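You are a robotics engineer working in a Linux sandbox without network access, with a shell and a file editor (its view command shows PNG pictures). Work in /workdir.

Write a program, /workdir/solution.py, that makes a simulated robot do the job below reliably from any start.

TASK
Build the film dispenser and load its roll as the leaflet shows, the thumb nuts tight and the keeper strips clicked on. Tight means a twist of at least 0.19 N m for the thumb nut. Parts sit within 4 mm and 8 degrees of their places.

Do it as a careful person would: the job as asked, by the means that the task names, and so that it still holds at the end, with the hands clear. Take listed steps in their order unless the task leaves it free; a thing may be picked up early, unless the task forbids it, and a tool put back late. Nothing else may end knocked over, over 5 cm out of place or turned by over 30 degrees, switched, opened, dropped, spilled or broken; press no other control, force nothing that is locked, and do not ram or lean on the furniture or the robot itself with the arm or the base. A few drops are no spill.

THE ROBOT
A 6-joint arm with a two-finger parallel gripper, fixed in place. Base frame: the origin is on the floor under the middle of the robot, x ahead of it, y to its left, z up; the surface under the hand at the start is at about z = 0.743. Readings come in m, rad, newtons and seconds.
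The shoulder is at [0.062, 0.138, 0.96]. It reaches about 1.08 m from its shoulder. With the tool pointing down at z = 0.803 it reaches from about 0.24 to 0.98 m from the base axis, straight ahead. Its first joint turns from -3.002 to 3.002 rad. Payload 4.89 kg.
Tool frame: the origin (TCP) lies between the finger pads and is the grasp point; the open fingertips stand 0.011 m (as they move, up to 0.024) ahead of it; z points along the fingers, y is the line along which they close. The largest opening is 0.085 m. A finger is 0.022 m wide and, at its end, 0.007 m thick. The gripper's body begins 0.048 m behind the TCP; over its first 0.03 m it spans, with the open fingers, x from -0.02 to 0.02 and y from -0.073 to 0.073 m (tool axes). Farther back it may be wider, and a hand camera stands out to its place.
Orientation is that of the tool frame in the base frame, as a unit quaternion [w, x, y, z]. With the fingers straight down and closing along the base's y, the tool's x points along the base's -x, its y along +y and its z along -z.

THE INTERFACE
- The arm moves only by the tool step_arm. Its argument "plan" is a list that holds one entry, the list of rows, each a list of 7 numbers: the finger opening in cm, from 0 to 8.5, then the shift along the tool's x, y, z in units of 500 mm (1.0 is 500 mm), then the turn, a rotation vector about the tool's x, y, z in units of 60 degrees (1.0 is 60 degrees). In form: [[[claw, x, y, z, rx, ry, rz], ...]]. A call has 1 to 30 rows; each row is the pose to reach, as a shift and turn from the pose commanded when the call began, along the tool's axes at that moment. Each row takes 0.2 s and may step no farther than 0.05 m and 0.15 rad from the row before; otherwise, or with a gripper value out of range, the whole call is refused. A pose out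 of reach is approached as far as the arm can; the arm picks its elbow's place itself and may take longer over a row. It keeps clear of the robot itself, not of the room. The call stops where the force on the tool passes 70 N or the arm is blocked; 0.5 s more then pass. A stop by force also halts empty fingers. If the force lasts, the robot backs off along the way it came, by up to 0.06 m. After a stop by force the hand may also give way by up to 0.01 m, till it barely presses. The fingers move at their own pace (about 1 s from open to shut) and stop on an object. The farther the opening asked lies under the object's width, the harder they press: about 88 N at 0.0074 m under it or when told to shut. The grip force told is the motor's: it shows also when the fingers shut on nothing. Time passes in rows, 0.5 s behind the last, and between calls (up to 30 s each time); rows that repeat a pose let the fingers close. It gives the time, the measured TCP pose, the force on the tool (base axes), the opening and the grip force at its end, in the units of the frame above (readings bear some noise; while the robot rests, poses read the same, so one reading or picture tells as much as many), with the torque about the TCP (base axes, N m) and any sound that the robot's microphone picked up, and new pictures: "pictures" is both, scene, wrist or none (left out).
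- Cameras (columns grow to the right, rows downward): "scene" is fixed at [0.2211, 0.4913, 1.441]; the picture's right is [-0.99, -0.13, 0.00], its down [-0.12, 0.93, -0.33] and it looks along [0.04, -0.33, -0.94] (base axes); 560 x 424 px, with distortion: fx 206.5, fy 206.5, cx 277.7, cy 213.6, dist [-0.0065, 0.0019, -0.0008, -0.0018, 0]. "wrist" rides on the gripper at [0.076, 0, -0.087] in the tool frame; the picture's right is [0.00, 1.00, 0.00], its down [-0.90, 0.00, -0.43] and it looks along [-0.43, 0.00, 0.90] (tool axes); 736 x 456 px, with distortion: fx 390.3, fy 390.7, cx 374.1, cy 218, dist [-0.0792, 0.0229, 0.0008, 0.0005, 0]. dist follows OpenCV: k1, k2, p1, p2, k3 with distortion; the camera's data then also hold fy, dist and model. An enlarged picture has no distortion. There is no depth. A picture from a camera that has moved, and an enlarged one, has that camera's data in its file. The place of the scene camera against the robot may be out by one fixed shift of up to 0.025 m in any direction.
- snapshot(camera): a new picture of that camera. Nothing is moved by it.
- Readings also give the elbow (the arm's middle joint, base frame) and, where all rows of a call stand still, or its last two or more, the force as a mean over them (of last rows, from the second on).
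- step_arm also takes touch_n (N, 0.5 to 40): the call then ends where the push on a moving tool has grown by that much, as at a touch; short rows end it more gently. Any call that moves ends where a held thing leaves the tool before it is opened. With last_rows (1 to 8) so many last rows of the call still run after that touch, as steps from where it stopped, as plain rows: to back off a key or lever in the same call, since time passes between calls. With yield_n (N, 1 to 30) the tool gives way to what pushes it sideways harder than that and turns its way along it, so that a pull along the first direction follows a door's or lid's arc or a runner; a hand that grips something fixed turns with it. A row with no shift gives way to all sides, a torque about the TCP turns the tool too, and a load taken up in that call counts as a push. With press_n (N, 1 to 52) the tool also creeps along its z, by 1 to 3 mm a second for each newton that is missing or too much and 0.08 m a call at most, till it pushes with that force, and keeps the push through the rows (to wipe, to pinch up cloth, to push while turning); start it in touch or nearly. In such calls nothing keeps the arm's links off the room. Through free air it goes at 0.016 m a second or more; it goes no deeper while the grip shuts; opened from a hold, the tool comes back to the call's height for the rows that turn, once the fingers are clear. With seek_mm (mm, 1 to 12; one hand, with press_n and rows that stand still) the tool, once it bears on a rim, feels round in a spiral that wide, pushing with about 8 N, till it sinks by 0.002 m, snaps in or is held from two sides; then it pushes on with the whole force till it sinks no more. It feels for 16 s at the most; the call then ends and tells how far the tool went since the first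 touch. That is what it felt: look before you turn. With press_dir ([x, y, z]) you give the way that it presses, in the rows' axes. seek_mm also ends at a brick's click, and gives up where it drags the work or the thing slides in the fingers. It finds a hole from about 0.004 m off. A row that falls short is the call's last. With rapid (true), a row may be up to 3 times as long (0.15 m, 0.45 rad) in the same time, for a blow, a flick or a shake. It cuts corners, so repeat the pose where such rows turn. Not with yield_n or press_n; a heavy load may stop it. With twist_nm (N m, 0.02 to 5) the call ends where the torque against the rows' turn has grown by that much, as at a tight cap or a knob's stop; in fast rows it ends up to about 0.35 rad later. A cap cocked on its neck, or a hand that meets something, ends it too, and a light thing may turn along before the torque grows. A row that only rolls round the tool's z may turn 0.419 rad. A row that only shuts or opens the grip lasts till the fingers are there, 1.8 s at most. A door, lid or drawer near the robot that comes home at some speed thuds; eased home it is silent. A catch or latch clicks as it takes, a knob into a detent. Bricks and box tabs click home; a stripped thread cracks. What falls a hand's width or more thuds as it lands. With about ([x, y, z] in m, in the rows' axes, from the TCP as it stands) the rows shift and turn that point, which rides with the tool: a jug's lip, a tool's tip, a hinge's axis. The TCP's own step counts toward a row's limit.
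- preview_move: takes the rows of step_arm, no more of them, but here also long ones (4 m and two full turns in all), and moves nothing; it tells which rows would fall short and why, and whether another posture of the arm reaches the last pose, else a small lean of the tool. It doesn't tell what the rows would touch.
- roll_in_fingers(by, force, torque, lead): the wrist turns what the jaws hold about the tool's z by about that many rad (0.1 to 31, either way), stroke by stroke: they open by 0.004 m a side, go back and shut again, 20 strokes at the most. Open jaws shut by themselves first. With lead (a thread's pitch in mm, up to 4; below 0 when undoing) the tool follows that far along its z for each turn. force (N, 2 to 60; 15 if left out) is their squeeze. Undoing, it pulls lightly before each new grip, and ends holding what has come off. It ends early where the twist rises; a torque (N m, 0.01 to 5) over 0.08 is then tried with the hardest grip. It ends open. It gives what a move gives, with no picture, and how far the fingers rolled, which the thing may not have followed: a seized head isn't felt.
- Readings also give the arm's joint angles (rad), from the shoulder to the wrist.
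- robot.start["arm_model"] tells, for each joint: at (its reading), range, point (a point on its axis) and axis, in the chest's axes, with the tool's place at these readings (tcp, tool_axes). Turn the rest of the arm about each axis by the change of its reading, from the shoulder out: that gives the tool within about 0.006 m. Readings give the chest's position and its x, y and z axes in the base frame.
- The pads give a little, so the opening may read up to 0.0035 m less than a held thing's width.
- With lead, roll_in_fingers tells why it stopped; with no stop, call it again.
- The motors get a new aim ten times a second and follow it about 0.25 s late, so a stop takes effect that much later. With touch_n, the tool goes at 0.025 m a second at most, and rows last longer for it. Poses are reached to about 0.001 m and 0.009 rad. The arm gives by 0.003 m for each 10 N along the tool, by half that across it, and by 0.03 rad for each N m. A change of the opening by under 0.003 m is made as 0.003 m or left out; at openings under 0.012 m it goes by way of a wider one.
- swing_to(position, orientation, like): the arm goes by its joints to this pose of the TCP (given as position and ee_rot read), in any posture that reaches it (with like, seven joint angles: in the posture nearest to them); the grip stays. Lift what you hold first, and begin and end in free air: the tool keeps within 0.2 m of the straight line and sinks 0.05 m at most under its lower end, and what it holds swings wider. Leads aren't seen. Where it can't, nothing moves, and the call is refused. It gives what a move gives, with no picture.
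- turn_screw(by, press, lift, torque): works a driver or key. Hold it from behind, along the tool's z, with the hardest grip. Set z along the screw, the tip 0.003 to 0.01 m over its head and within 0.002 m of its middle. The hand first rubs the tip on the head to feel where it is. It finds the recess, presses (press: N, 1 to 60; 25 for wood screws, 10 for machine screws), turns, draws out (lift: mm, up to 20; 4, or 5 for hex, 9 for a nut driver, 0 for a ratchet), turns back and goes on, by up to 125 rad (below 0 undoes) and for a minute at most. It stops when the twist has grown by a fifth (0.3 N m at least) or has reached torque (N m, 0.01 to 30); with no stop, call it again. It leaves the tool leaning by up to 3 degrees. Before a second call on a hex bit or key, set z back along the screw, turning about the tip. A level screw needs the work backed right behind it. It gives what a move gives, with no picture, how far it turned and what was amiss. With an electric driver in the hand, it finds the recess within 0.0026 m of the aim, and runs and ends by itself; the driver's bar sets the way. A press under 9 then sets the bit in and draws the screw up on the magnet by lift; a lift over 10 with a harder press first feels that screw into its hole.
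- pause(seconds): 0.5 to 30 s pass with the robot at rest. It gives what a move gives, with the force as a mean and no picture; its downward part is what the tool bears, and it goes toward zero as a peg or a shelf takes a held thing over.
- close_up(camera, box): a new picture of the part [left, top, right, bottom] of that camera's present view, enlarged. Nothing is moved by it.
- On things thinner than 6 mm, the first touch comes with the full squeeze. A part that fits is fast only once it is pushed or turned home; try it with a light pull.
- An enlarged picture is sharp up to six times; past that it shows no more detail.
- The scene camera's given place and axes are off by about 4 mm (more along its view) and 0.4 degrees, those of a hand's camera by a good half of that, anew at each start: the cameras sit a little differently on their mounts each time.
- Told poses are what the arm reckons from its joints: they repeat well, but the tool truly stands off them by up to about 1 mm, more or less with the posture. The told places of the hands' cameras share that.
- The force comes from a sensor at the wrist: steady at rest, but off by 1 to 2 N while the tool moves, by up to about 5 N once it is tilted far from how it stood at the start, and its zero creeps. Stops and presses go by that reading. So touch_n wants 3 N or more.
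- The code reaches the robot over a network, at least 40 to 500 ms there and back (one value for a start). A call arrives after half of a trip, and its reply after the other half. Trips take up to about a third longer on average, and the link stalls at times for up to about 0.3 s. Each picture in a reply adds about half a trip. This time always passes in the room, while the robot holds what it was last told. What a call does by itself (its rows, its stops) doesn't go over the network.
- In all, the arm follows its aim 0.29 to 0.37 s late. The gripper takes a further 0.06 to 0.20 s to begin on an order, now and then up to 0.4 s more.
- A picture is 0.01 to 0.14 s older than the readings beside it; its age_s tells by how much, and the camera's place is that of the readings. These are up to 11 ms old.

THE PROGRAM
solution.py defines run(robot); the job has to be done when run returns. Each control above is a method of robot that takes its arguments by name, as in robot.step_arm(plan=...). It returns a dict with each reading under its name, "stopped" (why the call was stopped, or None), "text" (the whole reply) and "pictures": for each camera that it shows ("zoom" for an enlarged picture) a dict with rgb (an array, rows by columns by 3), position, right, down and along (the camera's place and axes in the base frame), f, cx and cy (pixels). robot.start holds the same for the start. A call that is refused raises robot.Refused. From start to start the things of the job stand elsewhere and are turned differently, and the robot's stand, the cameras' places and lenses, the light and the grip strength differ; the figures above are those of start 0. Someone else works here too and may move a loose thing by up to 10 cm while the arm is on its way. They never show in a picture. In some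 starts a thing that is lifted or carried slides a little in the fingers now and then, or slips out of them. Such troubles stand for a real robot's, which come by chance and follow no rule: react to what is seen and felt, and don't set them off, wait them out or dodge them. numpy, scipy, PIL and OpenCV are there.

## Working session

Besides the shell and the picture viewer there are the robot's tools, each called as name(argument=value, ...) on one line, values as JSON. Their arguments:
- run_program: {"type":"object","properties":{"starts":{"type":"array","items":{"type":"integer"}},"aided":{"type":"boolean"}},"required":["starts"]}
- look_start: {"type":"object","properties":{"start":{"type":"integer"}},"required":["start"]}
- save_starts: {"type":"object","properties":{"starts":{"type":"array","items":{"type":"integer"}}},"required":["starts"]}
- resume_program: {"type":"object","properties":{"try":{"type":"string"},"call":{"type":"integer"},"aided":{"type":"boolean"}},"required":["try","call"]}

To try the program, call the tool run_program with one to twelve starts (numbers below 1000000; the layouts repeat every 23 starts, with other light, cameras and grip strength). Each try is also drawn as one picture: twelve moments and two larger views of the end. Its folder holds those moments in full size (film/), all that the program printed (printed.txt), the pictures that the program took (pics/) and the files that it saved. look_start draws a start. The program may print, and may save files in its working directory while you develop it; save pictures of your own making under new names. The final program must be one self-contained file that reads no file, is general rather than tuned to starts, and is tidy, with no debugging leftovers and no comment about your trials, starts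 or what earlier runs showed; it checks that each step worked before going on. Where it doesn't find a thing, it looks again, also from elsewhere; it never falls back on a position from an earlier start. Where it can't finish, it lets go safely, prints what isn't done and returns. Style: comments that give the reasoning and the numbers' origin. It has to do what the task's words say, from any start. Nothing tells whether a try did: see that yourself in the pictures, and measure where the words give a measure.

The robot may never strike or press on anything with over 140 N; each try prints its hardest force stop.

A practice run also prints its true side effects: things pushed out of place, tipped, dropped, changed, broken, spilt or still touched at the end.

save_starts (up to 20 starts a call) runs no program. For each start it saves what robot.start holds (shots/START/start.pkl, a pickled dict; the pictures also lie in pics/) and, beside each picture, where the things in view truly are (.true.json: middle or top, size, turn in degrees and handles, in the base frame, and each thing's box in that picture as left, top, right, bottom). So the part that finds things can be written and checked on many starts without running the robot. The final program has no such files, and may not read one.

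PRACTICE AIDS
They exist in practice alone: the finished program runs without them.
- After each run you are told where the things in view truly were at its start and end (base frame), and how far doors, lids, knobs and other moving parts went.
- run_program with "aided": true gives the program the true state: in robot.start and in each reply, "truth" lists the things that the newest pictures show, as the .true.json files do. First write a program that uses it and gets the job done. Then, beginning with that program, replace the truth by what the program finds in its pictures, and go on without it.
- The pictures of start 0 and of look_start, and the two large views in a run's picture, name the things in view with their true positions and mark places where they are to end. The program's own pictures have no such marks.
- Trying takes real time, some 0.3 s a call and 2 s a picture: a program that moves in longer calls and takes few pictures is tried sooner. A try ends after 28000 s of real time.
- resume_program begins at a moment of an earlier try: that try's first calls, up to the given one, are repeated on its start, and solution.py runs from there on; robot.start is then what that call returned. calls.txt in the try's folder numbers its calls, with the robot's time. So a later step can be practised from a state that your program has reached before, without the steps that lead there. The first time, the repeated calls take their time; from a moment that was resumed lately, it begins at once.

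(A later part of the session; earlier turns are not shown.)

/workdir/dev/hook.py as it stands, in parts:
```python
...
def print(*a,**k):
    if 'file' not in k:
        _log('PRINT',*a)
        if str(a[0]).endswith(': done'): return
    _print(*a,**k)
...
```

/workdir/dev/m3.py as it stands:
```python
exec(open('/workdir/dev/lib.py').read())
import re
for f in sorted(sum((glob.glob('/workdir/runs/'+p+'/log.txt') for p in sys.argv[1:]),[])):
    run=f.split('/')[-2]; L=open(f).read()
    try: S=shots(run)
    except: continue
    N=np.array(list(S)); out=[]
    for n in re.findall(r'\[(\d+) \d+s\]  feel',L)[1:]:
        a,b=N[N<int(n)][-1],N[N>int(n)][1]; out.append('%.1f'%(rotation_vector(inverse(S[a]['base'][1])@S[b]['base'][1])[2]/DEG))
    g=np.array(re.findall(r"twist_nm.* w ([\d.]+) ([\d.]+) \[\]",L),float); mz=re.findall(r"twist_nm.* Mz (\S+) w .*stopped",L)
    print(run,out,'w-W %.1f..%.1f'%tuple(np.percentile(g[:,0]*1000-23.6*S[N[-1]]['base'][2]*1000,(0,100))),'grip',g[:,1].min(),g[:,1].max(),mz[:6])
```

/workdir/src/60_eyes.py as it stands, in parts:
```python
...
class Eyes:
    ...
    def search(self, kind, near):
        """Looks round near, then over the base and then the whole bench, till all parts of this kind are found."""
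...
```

run_program(starts=[243,244,247,250,260,240,242,249], aided=true)

```text
start 243: the program ran to its end; ended at 1510 s after 737 calls; force stops 0; side effects: none; picture: runs/036_start243/film.png
truly, at the start (base frame, m): dispenser base middle [0.61, -0.298, 0.761], turned -128.0 degrees; side cheek middle [0.786, -0.145, 0.768], turned -129.0 degrees; side cheek middle [0.96, -0.101, 0.768], turned 156.0 degrees; cradle roller middle [0.543, -0.74, 0.762], turned 129.0 degrees; guide bar middle [0.384, -0.501, 0.763], turned -139.0 degrees; cradle roller middle [0.282, -0.41, 0.757], turned -120.0 degrees; guide bar middle [0.416, -0.538, 0.763], turned -139.0 degrees; narrow film roll middle [0.657, -0.492, 0.767], turned -123.0 degrees; dish post middle [0.89, 0.021, 0.764], turned 67.0 degrees; cup dish middle [0.7, -0.035, 0.757], turned 5.0 degrees; thumb nut middle [0.765, 0.058, 0.755], turned 52.0 degrees; thumb nut middle [0.961, 0.047, 0.755], turned -33.0 degrees; thumb nut middle [0.885, -0.035, 0.755], turned -89.0 degrees; thumb nut middle [0.832, 0.08, 0.755], turned -173.0 degrees; keeper strip middle [0.566, -0.096, 0.752], turned -43.0 degrees; keeper strip middle [0.456, -0.248, 0.752], turned -39.0 degrees
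truly, at the end (base frame, m): dispenser base middle [0.61, -0.297, 0.761], turned -127.0 degrees; side cheek middle [0.707, -0.229, 0.778], turned 53.0 degrees; side cheek middle [0.572, -0.409, 0.778], turned -127.0 degrees; cradle roller middle [0.655, -0.33, 0.781], turned 53.0 degrees; guide bar middle [0.6, -0.289, 0.786], turned -127.0 degrees; cradle roller middle [0.624, -0.307, 0.781], turned -127.0 degrees; guide bar middle [0.679, -0.348, 0.786], turned 53.0 degrees; narrow film roll middle [0.67, -0.501, 0.767], turned -124.0 degrees; dish post middle [0.89, 0.021, 0.764], turned 67.0 degrees; cup dish middle [0.7, -0.035, 0.757], turned 5.0 degrees; thumb nut middle [0.538, -0.4, 0.769], turned -42.0 degrees; thumb nut middle [0.588, -0.439, 0.769], turned -126.0 degrees; thumb nut middle [0.741, -0.238, 0.769], turned -134.0 degrees; thumb nut middle [0.69, -0.199, 0.769], turned 132.0 degrees; keeper strip middle [0.696, -0.232, 0.768], turned 46.0 degrees; keeper strip middle [0.456, -0.248, 0.752], turned -39.0 degrees
*DROP cheek at [-113.   37.   55.]
left cheek: the cheek slipped out of the fingers
*DROP nut at [-412.  -55.   27.]
front left nut: the nut slipped out of the fingers
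*DROP roller at [356. 164.  49.]
rear roller: the roller slipped out of the fingers
front roller: the roller has been moved
*DROP bar at [-0. 86. 79.]
rear bar: the bar slipped out of the fingers
*DROP keeper at [-87.  37.  78.]
left keeper: the keeper slipped out of the fingers
left keeper: the fingers met something
left keeper: the fingers met something
left keeper: the fingers met something
left keeper: the fingers met something
left keeper: the fingers met something
left keeper: giving up
Not done: left keeper, right keeper, film roll, post, dish
calls 737 clock 1510.0 wall 1260 cpu 177

start 244: the program ran to its end; ended at 1726 s after 935 calls; force stops 0; side effects: none; picture: runs/036_start244/film.png
truly, at the start (base frame, m): dispenser base middle [0.668, 0.339, 0.747], turned -40.0 degrees; side cheek middle [0.504, 0.474, 0.754], turned 142.0 degrees; side cheek middle [0.428, 0.718, 0.754], turned 20.0 degrees; cradle roller middle [0.981, 0.041, 0.751], turned 130.0 degrees; guide bar middle [0.786, 0.178, 0.738], turned 44.0 degrees; cradle roller middle [0.967, 0.162, 0.754], turned -36.0 degrees; guide bar middle [0.815, 0.008, 0.738], turned 156.0 degrees; narrow film roll middle [1.072, 0.273, 0.757], turned -152.0 degrees; dish post middle [0.303, 0.461, 0.75], turned 115.0 degrees; cup dish middle [0.396, 0.386, 0.743], turned -138.0 degrees; thumb nut middle [0.567, 0.563, 0.74], turned -88.0 degrees; thumb nut middle [0.367, 0.598, 0.74], turned 116.0 degrees; thumb nut middle [0.436, 0.568, 0.74], turned 14.0 degrees; thumb nut middle [0.313, 0.525, 0.74], turned 102.0 degrees; keeper strip middle [0.505, 0.25, 0.738], turned 44.0 degrees; keeper strip middle [0.639, 0.134, 0.738], turned 52.0 degrees
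truly, at the end (base frame, m): dispenser base middle [0.667, 0.339, 0.747], turned -41.0 degrees; side cheek middle [0.602, 0.448, 0.765], turned 139.0 degrees; side cheek middle [0.785, 0.291, 0.765], turned -41.0 degrees; cradle roller middle [0.679, 0.353, 0.768], turned 139.0 degrees; guide bar middle [0.659, 0.329, 0.774], turned -41.0 degrees; guide bar middle [0.728, 0.41, 0.774], turned -41.0 degrees; narrow film roll middle [0.691, 0.371, 0.795], turned 139.0 degrees; dish post middle [0.62, 0.284, 0.761], turned 123.0 degrees; cup dish middle [0.62, 0.283, 0.786], turned -150.0 degrees; thumb nut middle [0.774, 0.255, 0.756], turned -134.0 degrees; thumb nut middle [0.818, 0.307, 0.756], turned 56.0 degrees; thumb nut middle [0.612, 0.483, 0.756], turned -30.0 degrees; thumb nut middle [0.568, 0.431, 0.756], turned 56.0 degrees; keeper strip middle [0.623, 0.43, 0.79], turned 139.0 degrees; keeper strip middle [0.763, 0.309, 0.79], turned 139.0 degrees; leaflet middle [0.821, 0.627, 0.866], turned -36.0 degrees
*DROP cheek at [-205.   92.   64.]
right cheek: the cheek slipped out of the fingers
right cheek: the cheek has been moved
*DROP roller at [ 0. 57. 73.]
rear roller: the roller slipped out of the fingers
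*DROP roller at [290. -65.  49.]
front roller: the roller slipped out of the fingers
*DROP bar at [32. 60. 73.]
rear bar: the bar slipped out of the fingers
*DROP keeper at [-80.  16.  73.]
left keeper: the keeper slipped out of the fingers
*DROP post at [ -0. -68.  53.]
post: the post slipped out of the fingers
The dispenser is built and loaded.
calls 935 clock 1726.2 wall 1390 cpu 203

start 247: the program ran to its end; ended at 615 s after 308 calls; force stops 0; side effects: fd keeper on the floor; fd keeper on the floor; picture: runs/036_start247/film.png
truly, at the start (base frame, m): dispenser base middle [0.648, 0.358, 0.757], turned -38.0 degrees; side cheek middle [0.519, 0.567, 0.765], turned -31.0 degrees; side cheek middle [0.417, 0.665, 0.765], turned 48.0 degrees; cradle roller middle [0.885, 0.151, 0.763], turned -39.0 degrees; guide bar middle [0.764, 0.059, 0.748], turned -58.0 degrees; cradle roller middle [0.92, 0.194, 0.763], turned -39.0 degrees; guide bar middle [0.853, 0.11, 0.757], turned -39.0 degrees; narrow film roll middle [0.991, 0.373, 0.764], turned 141.0 degrees; dish post middle [0.296, 0.542, 0.761], turned -59.0 degrees; cup dish middle [0.384, 0.444, 0.753], turned -41.0 degrees; thumb nut middle [0.659, 0.552, 0.75], turned -150.0 degrees; thumb nut middle [0.353, 0.586, 0.75], turned 47.0 degrees; thumb nut middle [0.259, 0.675, 0.75], turned 57.0 degrees; thumb nut middle [0.541, 0.693, 0.75], turned -100.0 degrees; keeper strip middle [0.47, 0.315, 0.748], turned 50.0 degrees; keeper strip middle [0.462, 0.268, 0.748], turned 47.0 degrees
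truly, at the end (base frame, m): dispenser base middle [0.581, 0.66, 0.757], turned 121.0 degrees; side cheek middle [0.61, 0.534, 0.776], turned -59.0 degrees; side cheek middle [0.484, 0.746, 0.776], turned 121.0 degrees; cradle roller middle [0.885, 0.151, 0.763], turned -39.0 degrees; guide bar middle [0.764, 0.059, 0.748], turned -58.0 degrees; cradle roller middle [0.92, 0.194, 0.763], turned -39.0 degrees; guide bar middle [0.853, 0.11, 0.757], turned -39.0 degrees; narrow film roll middle [0.991, 0.373, 0.764], turned 141.0 degrees; dish post middle [0.258, 0.659, 0.761], turned -89.0 degrees; cup dish middle [0.21, 0.618, 0.753], turned 45.0 degrees; thumb nut middle [0.69, 0.52, 0.75], turned -164.0 degrees; thumb nut middle [0.375, 0.806, 0.75], turned -140.0 degrees; thumb nut middle [0.259, 0.681, 0.75], turned 53.0 degrees; thumb nut middle [0.588, 0.503, 0.767], turned 89.0 degrees; keeper strip middle [0.336, 0.211, 0.008], turned -124.0 degrees; keeper strip middle [0.596, 0.284, 0.008], turned 64.0 degrees
rear left nut: the base was not found again
rear left nut: the base was not found again
rear left nut: the base was not found again
rear left nut: the base was not found again
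rear left nut: the base was not found again
rear left nut: the base was not found again
rear left nut: giving up
Not done: rear left nut, front left nut, rear right nut, front right nut, rear roller, front roller, rear bar, front bar, left keeper, right keeper, film roll, post, dish
calls 308 clock 614.7 wall 582 cpu 62

start 250: the program ran to its end; ended at 806 s after 419 calls; force stops 0; side effects: none; picture: runs/036_start250/film.png
truly, at the start (base frame, m): dispenser base middle [0.65, 0.324, 0.763], turned -53.0 degrees; side cheek middle [0.541, 0.517, 0.77], turned 129.0 degrees; side cheek middle [0.423, 0.575, 0.77], turned 140.0 degrees; cradle roller middle [0.847, 0.116, 0.769], turned -56.0 degrees; guide bar middle [0.768, 0.064, 0.764], turned -56.0 degrees; cradle roller middle [0.892, 0.146, 0.769], turned -56.0 degrees; guide bar middle [0.758, -0.048, 0.754], turned -59.0 degrees; narrow film roll middle [1.057, 0.195, 0.769], turned 93.0 degrees; dish post middle [0.654, 0.65, 0.766], turned 36.0 degrees; cup dish middle [0.37, 0.343, 0.759], turned 11.0 degrees; thumb nut middle [0.326, 0.438, 0.757], turned 17.0 degrees; thumb nut middle [0.409, 0.463, 0.757], turned 121.0 degrees; thumb nut middle [0.553, 0.626, 0.757], turned 130.0 degrees; thumb nut middle [0.334, 0.504, 0.757], turned 96.0 degrees; keeper strip middle [0.502, 0.229, 0.754], turned 56.0 degrees; keeper strip middle [0.646, 0.102, 0.754], turned 44.0 degrees
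truly, at the end (base frame, m): dispenser base middle [0.65, 0.324, 0.763], turned -53.0 degrees; side cheek middle [0.611, 0.439, 0.781], turned 128.0 degrees; side cheek middle [0.591, 0.458, 0.8], turned 41.0 degrees; cradle roller middle [0.847, 0.116, 0.769], turned -56.0 degrees; guide bar middle [0.768, 0.064, 0.764], turned -56.0 degrees; cradle roller middle [0.892, 0.146, 0.769], turned -56.0 degrees; guide bar middle [0.758, -0.048, 0.754], turned -59.0 degrees; narrow film roll middle [1.057, 0.195, 0.769], turned 93.0 degrees; dish post middle [0.654, 0.65, 0.766], turned 36.0 degrees; cup dish middle [0.37, 0.343, 0.759], turned 11.0 degrees; thumb nut middle [0.326, 0.438, 0.757], turned 17.0 degrees; thumb nut middle [0.409, 0.463, 0.757], turned 121.0 degrees; thumb nut middle [0.553, 0.626, 0.757], turned 130.0 degrees; thumb nut middle [0.334, 0.504, 0.757], turned 96.0 degrees; keeper strip middle [0.502, 0.229, 0.754], turned 56.0 degrees; keeper strip middle [0.646, 0.102, 0.754], turned 44.0 degrees
*DROP cheek at [-111.   34.   92.]
right cheek: the cheek slipped out of the fingers
right cheek: the cheek is not where it seemed to be
right cheek: the cheek is not where it seemed to be
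right cheek: no cheek was found
right cheek: the cheek is not where it seemed to be
right cheek: no cheek was found
right cheek: giving up
Not done: right cheek, rear left nut, front left nut, rear right nut, front right nut, rear roller, front roller, rear bar, front bar, left keeper, right keeper, film roll, post, dish
calls 419 clock 805.6 wall 626 cpu 193

start 260: the program ran to its end; ended at 2729 s after 1183 calls; force stops 0; side effects: none; picture: runs/036_start260/film.png
truly, at the start (base frame, m): dispenser base middle [0.72, 0.344, 0.758], turned -51.0 degrees; side cheek middle [0.563, 0.563, 0.765], turned -171.0 degrees; side cheek middle [0.461, 0.658, 0.765], turned -63.0 degrees; cradle roller middle [0.938, 0.067, 0.764], turned -34.0 degrees; guide bar middle [0.796, -0.037, 0.749], turned 120.0 degrees; cradle roller middle [0.968, 0.113, 0.764], turned -34.0 degrees; guide bar middle [0.909, 0.024, 0.759], turned -34.0 degrees; narrow film roll middle [1.062, 0.234, 0.767], turned 41.0 degrees; dish post middle [0.631, 0.678, 0.761], turned 146.0 degrees; cup dish middle [0.443, 0.41, 0.755], turned -103.0 degrees; thumb nut middle [0.516, 0.364, 0.752], turned 99.0 degrees; thumb nut middle [0.331, 0.514, 0.752], turned 172.0 degrees; thumb nut middle [0.542, 0.443, 0.752], turned -163.0 degrees; thumb nut middle [0.393, 0.569, 0.752], turned 129.0 degrees; keeper strip middle [0.565, 0.26, 0.749], turned 13.0 degrees; keeper strip middle [0.685, 0.118, 0.749], turned 19.0 degrees
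truly, at the end (base frame, m): dispenser base middle [0.725, 0.343, 0.758], turned -51.0 degrees; side cheek middle [0.824, 0.277, 0.775], turned -51.0 degrees; side cheek middle [0.683, 0.455, 0.775], turned 129.0 degrees; guide bar middle [0.715, 0.335, 0.784], turned 128.0 degrees; cradle roller middle [0.738, 0.354, 0.778], turned -52.0 degrees; guide bar middle [0.793, 0.397, 0.784], turned -51.0 degrees; narrow film roll middle [0.754, 0.367, 0.803], turned -52.0 degrees; dish post middle [0.672, 0.301, 0.772], turned 110.0 degrees; cup dish middle [0.671, 0.3, 0.795], turned -124.0 degrees; thumb nut middle [0.858, 0.287, 0.767], turned -121.0 degrees; thumb nut middle [0.649, 0.446, 0.767], turned -84.0 degrees; thumb nut middle [0.808, 0.247, 0.767], turned -156.0 degrees; thumb nut middle [0.699, 0.486, 0.767], turned -130.0 degrees; keeper strip middle [0.808, 0.298, 0.798], turned 129.0 degrees; keeper strip middle [0.7, 0.435, 0.798], turned 129.0 degrees; leaflet middle [0.942, 0.54, 0.879], turned -54.0 degrees
*DROP cheek at [-194.  -17.   55.]
left cheek: the cheek slipped out of the fingers
left cheek: the cheek slipped out of the fingers
*DROP cheek at [-15. -51.  98.]
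right cheek: the cheek slipped out of the fingers
*DROP nut at [-26. -54.  42.]
rear right nut: the nut slipped out of the fingers
front right nut: the nut slipped out of the fingers
*DROP roller at [26. 19. 83.]
rear roller: the roller slipped out of the fingers
*DROP roller at [ 0. 17. 83.]
front roller: the roller slipped out of the fingers
front bar: the bar is not where it seemed to be
*DROP bar at [ 64. -44.  78.]
front bar: the bar slipped out of the fingers
front bar: the bar is not where it seemed to be
front bar: the bar is not where it seemed to be
*DROP roll at [113.  43. 113.]
film roll: the roll slipped out of the fingers
*DROP dish at [-208. -170.   35.]
dish: the dish slipped out of the fingers
The dispenser is built and loaded.
calls 1183 clock 2728.5 wall 2065 cpu 368

start 240: the program ran to its end; ended at 2646 s after 1180 calls; force stops 0; side effects: none; picture: runs/036_start240/film.png
truly, at the start (base frame, m): dispenser base middle [0.731, 0.51, 0.761], turned 134.0 degrees; side cheek middle [0.579, 0.736, 0.769], turned 138.0 degrees; side cheek middle [0.515, 0.89, 0.769], turned -48.0 degrees; cradle roller middle [0.897, 0.246, 0.766], turned -44.0 degrees; guide bar middle [0.826, 0.173, 0.76], turned -44.0 degrees; cradle roller middle [0.938, 0.288, 0.766], turned -44.0 degrees; guide bar middle [0.8, 0.117, 0.751], turned 138.0 degrees; narrow film roll middle [1.05, 0.28, 0.776], turned 144.0 degrees; dish post middle [0.579, 0.638, 0.764], turned -70.0 degrees; cup dish middle [0.408, 0.573, 0.757], turned 164.0 degrees; thumb nut middle [0.352, 0.761, 0.753], turned 148.0 degrees; thumb nut middle [0.364, 0.684, 0.753], turned 29.0 degrees; thumb nut middle [0.276, 0.667, 0.753], turned -27.0 degrees; thumb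 nut middle [0.457, 0.436, 0.753], turned 1.0 degrees; keeper strip middle [0.518, 0.457, 0.751], turned 43.0 degrees; keeper strip middle [0.595, 0.332, 0.751], turned 164.0 degrees
truly, at the end (base frame, m): dispenser base middle [0.73, 0.51, 0.761], turned 133.0 degrees; side cheek middle [0.787, 0.387, 0.78], turned -47.0 degrees; side cheek middle [0.611, 0.577, 0.78], turned 133.0 degrees; cradle roller middle [0.682, 0.466, 0.784], turned -47.0 degrees; guide bar middle [0.826, 0.172, 0.76], turned -44.0 degrees; cradle roller middle [0.716, 0.496, 0.783], turned 133.0 degrees; guide bar middle [0.543, 0.701, 0.751], turned -120.0 degrees; narrow film roll middle [1.05, 0.28, 0.776], turned 144.0 degrees; dish post middle [0.579, 0.638, 0.764], turned -70.0 degrees; cup dish middle [0.408, 0.573, 0.757], turned 164.0 degrees; thumb nut middle [0.825, 0.399, 0.771], turned -30.0 degrees; thumb nut middle [0.573, 0.563, 0.771], turned -114.0 degrees; thumb nut middle [0.771, 0.349, 0.771], turned 170.0 degrees; thumb nut middle [0.627, 0.613, 0.771], turned 156.0 degrees; keeper strip middle [0.518, 0.457, 0.751], turned 43.0 degrees; keeper strip middle [0.595, 0.332, 0.751], turned 164.0 degrees
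*DROP nut at [209.  82.  28.]
rear left nut: the nut slipped out of the fingers
rear left nut: the nut has been moved
*DROP nut at [-30.  21.  59.]
front left nut: the nut slipped out of the fingers
front right nut: the nut slipped out of the fingers
*DROP roller at [-57.  55.  87.]
rear roller: the roller slipped out of the fingers
*DROP roller at [-112.  -49.   74.]
front roller: the roller slipped out of the fingers
rear bar: no grip was found to fit it in
rear bar: no grip was found to fit it in
rear bar: no grip was found to fit it in
rear bar: no grip was found to fit it in
rear bar: no grip was found to fit it in
rear bar: no grip was found to fit it in
rear bar: giving up
Not done: rear bar, front bar, left keeper, right keeper, film roll, post, dish
calls 1180 clock 2645.5 wall 2064 cpu 563

start 242: the program ran to its end; ended at 2222 s after 1023 calls; force stops 0; side effects: none; picture: runs/036_start242/film.png
truly, at the start (base frame, m): dispenser base middle [0.683, 0.222, 0.756], turned -49.0 degrees; side cheek middle [0.556, 0.462, 0.762], turned -56.0 degrees; side cheek middle [0.462, 0.56, 0.762], turned -66.0 degrees; cradle roller middle [0.888, 0.029, 0.761], turned -50.0 degrees; guide bar middle [0.715, -0.011, 0.747], turned 136.0 degrees; cradle roller middle [0.932, 0.066, 0.761], turned -50.0 degrees; guide bar middle [0.848, -0.005, 0.756], turned -50.0 degrees; narrow film roll middle [0.972, 0.224, 0.762], turned 28.0 degrees; dish post middle [0.398, 0.676, 0.759], turned 137.0 degrees; cup dish middle [0.257, 0.513, 0.752], turned 113.0 degrees; thumb nut middle [0.354, 0.313, 0.749], turned -160.0 degrees; thumb nut middle [0.425, 0.439, 0.749], turned 156.0 degrees; thumb nut middle [0.468, 0.321, 0.749], turned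 -49.0 degrees; thumb nut middle [0.313, 0.343, 0.749], turned 20.0 degrees; keeper strip middle [0.472, 0.21, 0.747], turned -129.0 degrees; keeper strip middle [0.626, 0.039, 0.747], turned 14.0 degrees
truly, at the end (base frame, m): dispenser base middle [0.681, 0.221, 0.756], turned -49.0 degrees; side cheek middle [0.636, 0.33, 0.772], turned 131.0 degrees; side cheek middle [0.782, 0.16, 0.772], turned -49.0 degrees; cradle roller middle [0.694, 0.234, 0.775], turned -49.0 degrees; guide bar middle [0.672, 0.213, 0.781], turned 131.0 degrees; cradle roller middle [0.723, 0.258, 0.775], turned -49.0 degrees; guide bar middle [0.746, 0.277, 0.781], turned -49.0 degrees; narrow film roll middle [0.862, 0.359, 0.762], turned -45.0 degrees; dish post middle [0.398, 0.676, 0.759], turned 137.0 degrees; cup dish middle [0.257, 0.513, 0.752], turned 113.0 degrees; thumb nut middle [0.815, 0.171, 0.764], turned -35.0 degrees; thumb nut middle [0.767, 0.129, 0.764], turned 55.0 degrees; thumb nut middle [0.602, 0.32, 0.764], turned 120.0 degrees; keeper strip middle [0.653, 0.31, 0.795], turned -49.0 degrees; keeper strip middle [0.765, 0.18, 0.795], turned 131.0 degrees; leaflet middle [0.87, 0.521, 0.884], turned -45.0 degrees
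left cheek: the cheek has been moved
*DROP nut at [-193.  -17.   31.]
front left nut: the nut slipped out of the fingers
*DROP nut at [ -96. -102.   43.]
rear right nut: the nut slipped out of the fingers
*DROP roller at [94. 48. 83.]
rear roller: the roller slipped out of the fingers
*DROP roller at [ 0. 17. 79.]
front roller: the roller slipped out of the fingers
*DROP bar at [ 45. -70.  54.]
rear bar: the bar slipped out of the fingers
front bar: the fingers met something
*DROP keeper at [-86.  37.  74.]
left keeper: the keeper slipped out of the fingers
*DROP keeper at [86. 37. 74.]
right keeper: the keeper slipped out of the fingers
*DROP roll at [ 51.  85. 108.]
film roll: the roll slipped out of the fingers
film roll: the roll is not where it seemed to be
film roll: the roll is not where it seemed to be
film roll: the roll is not where it seemed to be
film roll: the roll is not where it seemed to be
film roll: the roll is not where it seemed to be
film roll: giving up
Not done: film roll, post, dish
calls 1023 clock 2221.8 wall 1713 cpu 247

start 249: the program ran to its end; ended at 451 s after 233 calls; force stops 0; side effects: none; picture: runs/036_start249/film.png
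truly, at the start (base frame, m): dispenser base middle [0.664, 0.317, 0.751], turned -50.0 degrees; side cheek middle [0.559, 0.553, 0.758], turned 145.0 degrees; side cheek middle [0.313, 0.577, 0.758], turned -67.0 degrees; cradle roller middle [0.685, 0.021, 0.746], turned -67.0 degrees; guide bar middle [0.777, 0.005, 0.75], turned -44.0 degrees; cradle roller middle [0.962, 0.107, 0.756], turned 140.0 degrees; guide bar middle [0.81, 0.04, 0.75], turned -44.0 degrees; narrow film roll middle [1.05, 0.162, 0.757], turned -82.0 degrees; dish post middle [0.407, 0.712, 0.754], turned -116.0 degrees; cup dish middle [0.37, 0.345, 0.746], turned 29.0 degrees; thumb nut middle [0.629, 0.664, 0.743], turned 145.0 degrees; thumb nut middle [0.23, 0.497, 0.743], turned 79.0 degrees; thumb nut middle [0.563, 0.179, 0.743], turned -150.0 degrees; thumb nut middle [0.297, 0.441, 0.743], turned -143.0 degrees; keeper strip middle [0.49, 0.261, 0.74], turned 39.0 degrees; keeper strip middle [0.622, 0.071, 0.74], turned 32.0 degrees
truly, at the end (base frame, m): dispenser base middle [0.664, 0.317, 0.751], turned -50.0 degrees; side cheek middle [0.616, 0.435, 0.784], turned 128.0 degrees; side cheek middle [0.313, 0.577, 0.758], turned -67.0 degrees; cradle roller middle [0.685, 0.021, 0.746], turned -67.0 degrees; guide bar middle [0.777, 0.005, 0.75], turned -44.0 degrees; cradle roller middle [0.962, 0.107, 0.756], turned 140.0 degrees; guide bar middle [0.81, 0.04, 0.75], turned -44.0 degrees; narrow film roll middle [1.05, 0.162, 0.757], turned -82.0 degrees; dish post middle [0.407, 0.712, 0.754], turned -116.0 degrees; cup dish middle [0.37, 0.345, 0.746], turned 29.0 degrees; thumb nut middle [0.629, 0.664, 0.743], turned 145.0 degrees; thumb nut middle [0.23, 0.497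, 0.743], turned 79.0 degrees; thumb nut middle [0.563, 0.179, 0.743], turned -150.0 degrees; thumb nut middle [0.297, 0.441, 0.743], turned -143.0 degrees; keeper strip middle [0.49, 0.261, 0.74], turned 39.0 degrees; keeper strip middle [0.622, 0.071, 0.74], turned 32.0 degrees
*DROP cheek at [-113.   37.   64.]
left cheek: the cheek slipped out of the fingers
left cheek: the cheek is not where it seemed to be
left cheek: the cheek has been moved
left cheek: the cheek is not where it seemed to be
left cheek: the cheek has been moved
left cheek: the cheek is not where it seemed to be
left cheek: giving up
Not done: left cheek, right cheek, rear left nut, front left nut, rear right nut, front right nut, rear roller, front roller, rear bar, front bar, left keeper, right keeper, film roll, post, dish
calls 233 clock 450.9 wall 425 cpu 126
```

```bash
cd /workdir; awk '/right cheek: done/{f=1} f' runs/036_start247/log.txt | head -60 | cut -c1-230
```

```text
[125 231s] PRINT right cheek: done
[125 231s]  grip nut [658.1 552.6 749.1] r 0.81 cost 0.0 fits 1 lean 0 roll 0.1 open+18 t 0.1
[125 231s]  grip nut [353.  591.8 748.8] r 0.66 cost 0.0 fits 1 lean 0 roll 0.1 open+18 t 0.1
[125 231s]  grip nut [541.  694.2 748.7] r 0.84 cost 0.0 fits 1 lean 0 roll 0.0 open+18 t 0.1
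[125 231s]  grip nut [257.9 677.6 748.7] r 0.71 cost 0.0 fits 1 lean 0 roll 0.0 open+18 t 0.1
[130 241s]   fit fit_closely nut 0.87/0.92 n 122 [ -1.2   0.4  -0.2   7.  -28.8   0. ] err [-1.2  1.6 -1.5] tilt 0 pic [128, 130]
[130 241s]  grip nut [539.7 694.6 748.6] r 0.84 cost 0.0 fits 1 lean 0 roll 0.0 open+18 t 0.1
[133 246s]   fit last_look nut 0.98/0.99 n 82 [ 0.3 -0.3  0.   0.   0.   0. ] err [-0.9  1.3 -1.4] tilt 0 pic [133]
[136 251s]    step_arm {'touch_n': 6} [539.8 694.6 768.3] F [ 0.4  0.2 -0.2] Mz 0.01 w 0.0437 0.1 []
[142 259s]   fit locate_held nut 0.87/0.90 n 83 [-0.5  0.5  1.   1.   6.4 -0. ] err [-0.3  0.6 -2.6] tilt 0 pic [142]
[142 259s]   fit locate_held nut 0.86/0.88 n 76 [-0.6  0.5  1.1  5.7 29.1 -0.2] err [-0.3  0.6 -2.8] tilt 0 pic [142]
[142 259s]   fit locate_base base 0.86/0.96 n 556 [-1.2 -1.9  0.   0.   0.   2.5] err [-1.8  1.1  1.1] tilt 0 pic [142]
[142 259s]   fit locate_seat base 0.94/0.98 n 190 [ 0.1 -0.5  0.   0.   0.  -3. ] err [-2.6  0.5  1.1] tilt 0 pic [142]
[146 266s]    step_arm {'touch_n': 4.5} [586.1 503.3 790.8] F [ 0.4  0.1 -0.4] Mz 0.01 w 0.0265 58.1 ['stopped in row 8: the force on the tool changed by as much as was asked; the commanded pose now lies on the ro']
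[146 266s]  lower short 4.9
[152 278s]    step_arm {'touch_n': 6} [586.9 505.1 788.5] F [ 0.1  0.  -0.4] Mz 0.0 w 0.0347 0.0 []
[157 285s]    step_arm {'twist_nm': 0.2} [586.3 504.  788.9] F [ 0.2  0.3 -0.7] Mz -0.02 w 0.0265 26.2 []
[158 290s]    step_arm {'twist_nm': 0.12, 'press_n': 4} [586.5 504.3 787.7] F [-1.3  0.   3.9] Mz 0.01 w 0.0265 25.7 []
[159 296s]    step_arm {'twist_nm': 0.2} [586.  504.2 788.1] F [-0.2  0.3 -0.5] Mz -0.01 w 0.0265 25.5 []
[160 302s]    step_arm {'twist_nm': 0.12, 'press_n': 4} [586.6 504.3 787.1] F [-1.3 -0.7  3.4] Mz 0.01 w 0.0265 25.2 []
[161 308s]    step_arm {'twist_nm': 0.2} [586.3 504.6 787.7] F [-0.3  1.  -0.1] Mz 0.04 w 0.0265 26.8 []
[162 313s]    step_arm {'twist_nm': 0.12, 'press_n': 4} [586.4 504.3 786.3] F [-0.9 -1.   3.4] Mz 0.03 w 0.0265 27.5 []
[163 319s]    step_arm {'twist_nm': 0.2} [586.5 504.1 787.7] F [-0.1  0.2 -0.4] Mz 0.02 w 0.0265 28.9 []
[164 324s]    step_arm {'twist_nm': 0.12, 'press_n': 4} [586.4 503.9 787. ] F [-1.2 -0.2  3.7] Mz 0.02 w 0.0265 29.5 []
[165 330s]    step_arm {'twist_nm': 0.2} [586.2 504.2 787.5] F [-0.4  0.3 -0.7] Mz 0.05 w 0.0265 27.1 []
[166 335s]    step_arm {'twist_nm': 0.12, 'press_n': 4} [586.4 504.1 786.7] F [-0.7 -0.5  4.3] Mz 0.04 w 0.0265 26.9 []
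[167 340s]    step_arm {'twist_nm': 0.2} [586.4 504.4 788.2] F [0.3 0.  0. ] Mz 0.02 w 0.0265 25.8 []
[168 346s]    step_arm {'twist_nm': 0.12, 'press_n': 4} [586.5 504.  786.9] F [-1.  -0.8  3.6] Mz 0.03 w 0.0265 25.8 []
[169 352s]    step_arm {'twist_nm': 0.2} [586.3 504.3 788.3] F [ 0.1  0.5 -0.7] Mz 0.02 w 0.0261 25.5 []
[170 357s]    step_arm {'twist_nm': 0.12, 'press_n': 4} [586.3 504.  787. ] F [-0.3  0.2  0.2] Mz -0.05 w 0.0257 23.5 ['stopped in row 22: the torque grew by the amount asked; the commanded pose is now the measured one']
[171 362s]    step_arm {'twist_nm': 0.2} [586.7 504.  789.1] F [0.3 0.  0.1] Mz 0.09 w 0.0261 58.8 []
[172 364s]    step_arm {'press_n': 8} [587.1 504.6 789. ] F [ 0.8 -1.   7.1] Mz 0.08 w 0.0261 58.4 []
[173 365s]    step_arm {'press_n': 8} [587.  504.5 788.9] F [1.3 0.3 7.3] Mz 0.27 w 0.0261 57.4 []
[174 367s]    step_arm {'press_n': 8} [587.5 504.8 788.9] F [-0.1 -0.3  8.6] Mz 0.25 w 0.0261 58.3 []
[175 368s]    step_arm {'press_n': 8} [587.4 504.8 788.8] F [1.1 0.  9.1] Mz 0.26 w 0.0261 58.0 []
[176 370s]    step_arm {'press_n': 8} [587.1 504.7 788.8] F [-0.3  1.1  7.7] Mz 0.02 w 0.0261 57.9 []
[177 371s]    step_arm {'press_n': 8} [587.2 504.5 788.8] F [0.7 1.3 6.3] Mz 0.11 w 0.0261 57.4 []
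[178 373s]    step_arm {'press_n': 8} [586.9 504.8 788.7] F [0.  0.6 8.1] Mz -0.06 w 0.0261 57.8 []
[179 374s]    step_arm {'press_n': 8} [587.2 504.6 788.7] F [ 1.  -1.5  6.8] Mz 0.07 w 0.0261 57.8 []
[180 376s]    step_arm {'press_n': 8} [587.2 504.7 788.6] F [2.1 0.  6.8] Mz 0.14 w 0.0261 57.8 []
[181 378s]    step_arm {'press_n': 8} [587.4 504.9 788.6] F [-0.5 -1.2  9.3] Mz 0.16 w 0.0261 58.1 []
[182 379s]    step_arm {'press_n': 8} [586.9 504.6 788.5] F [-1.8 -0.3  9.6] Mz 0.02 w 0.0261 57.8 []
[183 381s]    step_arm {'press_n': 8} [587.4 504.7 788.2] F [2.4 0.3 6.9] Mz 0.09 w 0.0261 57.1 []
[184 382s]    step_arm {'press_n': 8} [587.3 504.6 788.2] F [0.2 1.9 6.3] Mz 0.15 w 0.0261 58.2 []
[185 384s]    step_arm {'press_n': 8} [587.3 504.9 788.1] F [-0.8  0.4  9.2] Mz 0.23 w 0.0261 57.8 ['heard: thud']
[186 385s]    step_arm {'press_n': 8} [587.2 504.5 788.1] F [ 1.  -1.4  6.5] Mz 0.16 w 0.0261 57.9 []
[187 387s]    step_arm {'press_n': 8} [587.5 504.4 788.1] F [ 0.1 -2.6 10.3] Mz 0.15 w 0.0261 57.4 []
[188 389s]    step_arm {'press_n': 8} [587.1 504.5 788.1] F [ 0.9 -1.7  7. ] Mz 0.18 w 0.0261 57.7 []
[189 390s]    step_arm {'press_n': 8} [587.4 504.5 788. ] F [1.  0.4 7.9] Mz 0.22 w 0.0261 57.6 ['heard: thud, thud']
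[190 392s]    step_arm {'press_n': 8} [587.1 504.6 788. ] F [ 0.4 -0.5  6.5] Mz 0.21 w 0.0261 57.8 []
[191 393s]    step_arm {'press_n': 8} [587.7 504.2 788. ] F [ 0.4 -0.4  8. ] Mz 0.14 w 0.0261 58.1 []
[192 395s]    step_arm {'press_n': 8} [587.7 504.9 787.9] F [ 1.1 -0.4  9.9] Mz 0.21 w 0.0261 57.4 []
[193 396s]    step_arm {'press_n': 8} [587.1 504.5 787.9] F [ 0.2 -0.8  7.3] Mz 0.26 w 0.0261 57.2 []
[194 398s]    step_arm {'press_n': 8} [587.3 504.8 787.8] F [-1.4 -1.1  7.7] Mz 0.21 w 0.0261 58.6 []
[195 399s]    step_arm {'press_n': 8} [587.1 504.6 787.8] F [0.2 1.4 5.7] Mz 0.16 w 0.0261 57.6 []
[196 401s]    step_arm {'press_n': 8} [587.4 504.4 787.7] F [2.4 0.5 6. ] Mz 0.19 w 0.0261 57.6 []
[197 406s]    step_arm {'twist_nm': 0.2} [586.8 503.8 786.9] F [ 0.2  0.6 -0.2] Mz 0.05 w 0.0265 24.7 []
[198 407s]    step_arm {'twist_nm': 0.12, 'press_n': 4} [586.9 503.6 786. ] F [-0.2 -0.6 -0.4] Mz -0.14 w 0.0257 22.5 ['stopped in row 4: the torque grew by the amount asked; the commanded pose is now the measured one']
[199 411s]    step_arm {'twist_nm': 0.2} [587.1 503.8 789.4] F [1.  0.1 0.9] Mz -0.07 w 0.0265 59.2 []
[200 412s]    step_arm {'press_n': 8} [587.2 503.9 789.3] F [-2.4 -1.3  8.9] Mz 0.08 w 0.0261 57.1 []
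```

```bash
cd /workdir; cat > dev/m5.py <<'E'
import re,glob,sys,numpy as np
for f in sorted(glob.glob(sys.argv[1]+'/log.txt')):
    seq=[];out=[];z=[]
    for l in open(f):
        m=re.search(r"step_arm \{'press_n': (\d+)\} \[\s*\S+\s+\S+\s+([\d.]+)\s*\].*Mz (\S+) w (\S+)",l)
        if m and float(m[4])>0.015: seq.append(float(m[3])); z.append(float(m[2]))
        elif seq and 'fit' not in l: out.append(' '.join('%d'%round(100*v) for v in seq)+' dz%.1f'%(z[0]-z[-1])); seq=[];z=[]
    print(f.split('/')[1],' | '.join(out)[:260])
E
python3 dev/m5.py 'runs/03[046]*'; python3 dev/m3.py 'runs/03[46]*' | tail -20
```

```text
030_start16 13 18 -4 -5 18 40 35 39 dz0.4 | -4 14 8 10 23 33 31 54 dz1.0 | 9 5 -2 7 22 21 15 14 10 53 72 dz1.0 | 19 21 8 27 20 12 9 10 33 31 47 dz1.4 | 2 dz0.0 | 3 dz0.0
030_start20 15 4 9 18 26 39 40 dz0.2 | 12 5 23 25 32 43 dz0.5 | 9 13 17 30 27 34 dz0.3 | 21 0 7 -2 2 31 34 50 dz0.8 | 4 dz0.0 | 1 dz0.0
030_start22 12 17 29 25 17 40 26 37 dz0.3 | 26 19 25 25 31 30 dz0.5 | 13 7 19 19 19 24 38 23 23 35 41 44 dz0.6 | 10 13 23 32 36 21 dz0.3 | 3 dz0.0 | 3 dz0.0
030_start24 27 37 29 50 dz0.2 | 15 17 31 18 29 38 dz0.3 | 10 14 27 17 22 22 31 35 48 dz0.8 | 7 8 7 12 18 36 21 29 26 dz0.6 | 3 dz0.0 | 1 dz0.0
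030_start26 11 29 -9 5 12 19 42 14 -2 31 82 dz1.3 | 11 18 -5 1 45 10 32 14 15 21 34 60 dz1.7 | -9 7 3 -2 38 26 13 14 18 23 38 26 50 dz1.2 | -3 2 23 19 31 49 dz1.0 | -7 dz0.0 | -3 dz0.0
030_start28 -9 -15 -3 0 45 -22 54 16 75 dz2.2 | -12 6 17 -17 -17 51 62 49 dz2.0 | 16 -10 -7 3 36 21 64 dz1.0 | -11 22 23 37 10 41 49 dz1.2 | 5 dz0.0 | 4 dz0.0
030_start29 12 16 25 24 31 35 dz0.5 | 10 6 22 24 25 39 26 29 dz0.8 | 18 21 23 27 34 28 dz0.3 | 22 13 20 40 38 dz0.2 | -2 dz0.0 | -1 dz0.0
030_start37 21 23 13 13 45 28 40 dz0.9 | 3 19 23 28 27 26 27 33 dz0.7 | 13 15 14 29 44 36 dz0.4 | 5 11 11 9 17 31 48 53 dz0.4 | 4 dz0.0 | 3 dz0.0
030_start40 22 21 39 34 dz0.2 | 24 18 35 12 15 50 dz0.2 | 7 13 18 18 22 33 30 57 dz0.2 | 1 12 19 17 32 45 dz0.2 | 1 dz0.0 | 2 dz0.0
030_start9 16 22 23 23 18 29 28 34 30 dz0.5 | 12 17 26 27 33 27 dz0.4 | 15 11 9 16 19 23 25 30 33 dz0.5 | 5 7 12 20 16 33 31 31 dz0.4 | 1 dz0.0 | 1 dz0.0
034_start230 -9 23 -5 17 7 25 13 45 13 32 24 dz1.1 | 12 7 30 16 43 30 20 52 dz0.5 | 18 20 37 14 46 dz0.4 | 11 21 10 23 46 37 45 dz0.4 | 3 dz0.0 | 1 dz0.0
034_start231 13 25 29 30 39 dz0.4 | 19 17 35 31 41 dz0.3 | 21 25 18 18 10 -1 12 24 24 36 23 24 17 11 11 11 25 34 23 26 16 12 3 13 25 dz6.0 | -1 19 34 28 20 19 15 3 2 20 32 23 22 12 7 -5 7 23 23 32 22 dz6.2 | 9 0 17 28 28 20 23 12 4 10 24 30 20 19 11 12 1 15 30 29 25 22 dz5
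034_start232 14 33 32 17 42 38 dz0.4 | 13 17 26 24 25 39 39 dz0.4 | 14 17 21 17 18 25 23 26 35 52 dz0.3 | 30 28 33 68 dz0.6 | 0 dz0.0 | 4 dz0.0
034_start233 21 19 17 15 21 31 21 34 39 35 dz1.1 | 6 4 8 12 15 18 13 17 22 26 23 30 41 28 33 dz1.7 | 5 9 11 12 21 20 5 20 32 35 36 dz0.6 | 31 23 19 12 21 26 38 36 46 dz0.9 | -1 dz0.0 | 3 dz0.0
034_start234 5 8 19 24 31 23 34 47 dz0.3 | 20 22 24 42 30 dz0.2 | 14 23 23 34 35 dz0.1 | 4 9 7 16 13 34 22 47 dz0.3 | 0 dz0.0 | -2 dz0.0
034_start235 12 8 0 38 12 33 43 dz1.0 | -9 24 -7 22 4 0 30 40 67 dz1.4 | 13 -8 -9 -5 38 3 33 4 27 45 17 56 dz2.2 | 14 -14 17 0 39 39 52 dz1.1 | -1 dz0.0 | 0 dz0.0
034_start236 28 5 20 44 28 33 42 dz0.5 | 26 22 19 39 49 dz0.3 | 20 32 28 31 21 41 44 dz0.4 | 18 5 6 47 60 dz0.5 | 3 dz0.0 | 3 dz0.0
034_start237 14 34 31 29 31 dz0.2 | -4 8 7 19 32 9 16 22 26 51 35 dz0.8 | 12 35 21 19 49 dz0.2 | 17 20 35 26 29 47 dz0.2 | 1 dz0.0 | 3 dz0.0
036_start240 2 31 38 28 23 dz0.7 | 10 21 10 17 26 16 40 53 dz0.7 | 6 22 15 21 23 36 32 59 dz0.8 | 12 15 22 33 12 49 dz0.9
036_start242 8 15 15 21 21 25 23 32 29 32 dz1.0 | 15 4 13 17 13 28 24 27 28 26 22 21 14 11 15 34 35 28 23 dz2.7 | 4 8 10 17 15 12 11 24 30 22 29 31 29 46 dz0.4 | 19 24 24 27 27 20 29 17 23 16 12 30 38 28 26 dz2.1
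036_start243 15 16 15 13 30 17 27 32 30 31 dz0.6 | 29 21 14 9 16 24 24 31 42 dz0.4 | 13 11 22 17 16 20 18 30 39 40 dz0.3 | 0 1 14 19 10 16 13 26 27 27 19 15 9 15 23 42 42 dz1.8
036_start244 7 11 14 17 28 19 16 16 28 37 37 41 dz1.1 | 10 14 25 25 29 31 23 15 11 28 36 38 36 dz1.4 | 20 23 14 21 26 28 35 31 42 dz1.2 | 22 22 32 28 23 18 15 30 35 43 dz0.8 | 5 dz0.0 | 4 dz0.0
036_start247 8 27 25 26 2 11 -6 7 14 16 2 9 15 23 16 15 18 22 21 14 21 26 21 16 19 dz1.3 | 8 23 27 18 12 13 18 9 8 17 21 19 10 15 16 16 9 15 0 -6 13 21 17 8 11 dz1.2 | 6 16 35 2 11 7 4 12 27 26 27 22 55 dz1.1
036_start249 
036_start250 
036_start260 14 14 21 38 29 34 dz0.1 | 20 28 26 35 29 dz0.4 | 4 12 15 11 25 31 34 23 13 7 14 21 40 38 37 dz1.4 | 3 12 18 24 26 24 36 41 dz0.8 | -1 dz0.0 | -1 dz0.0
```

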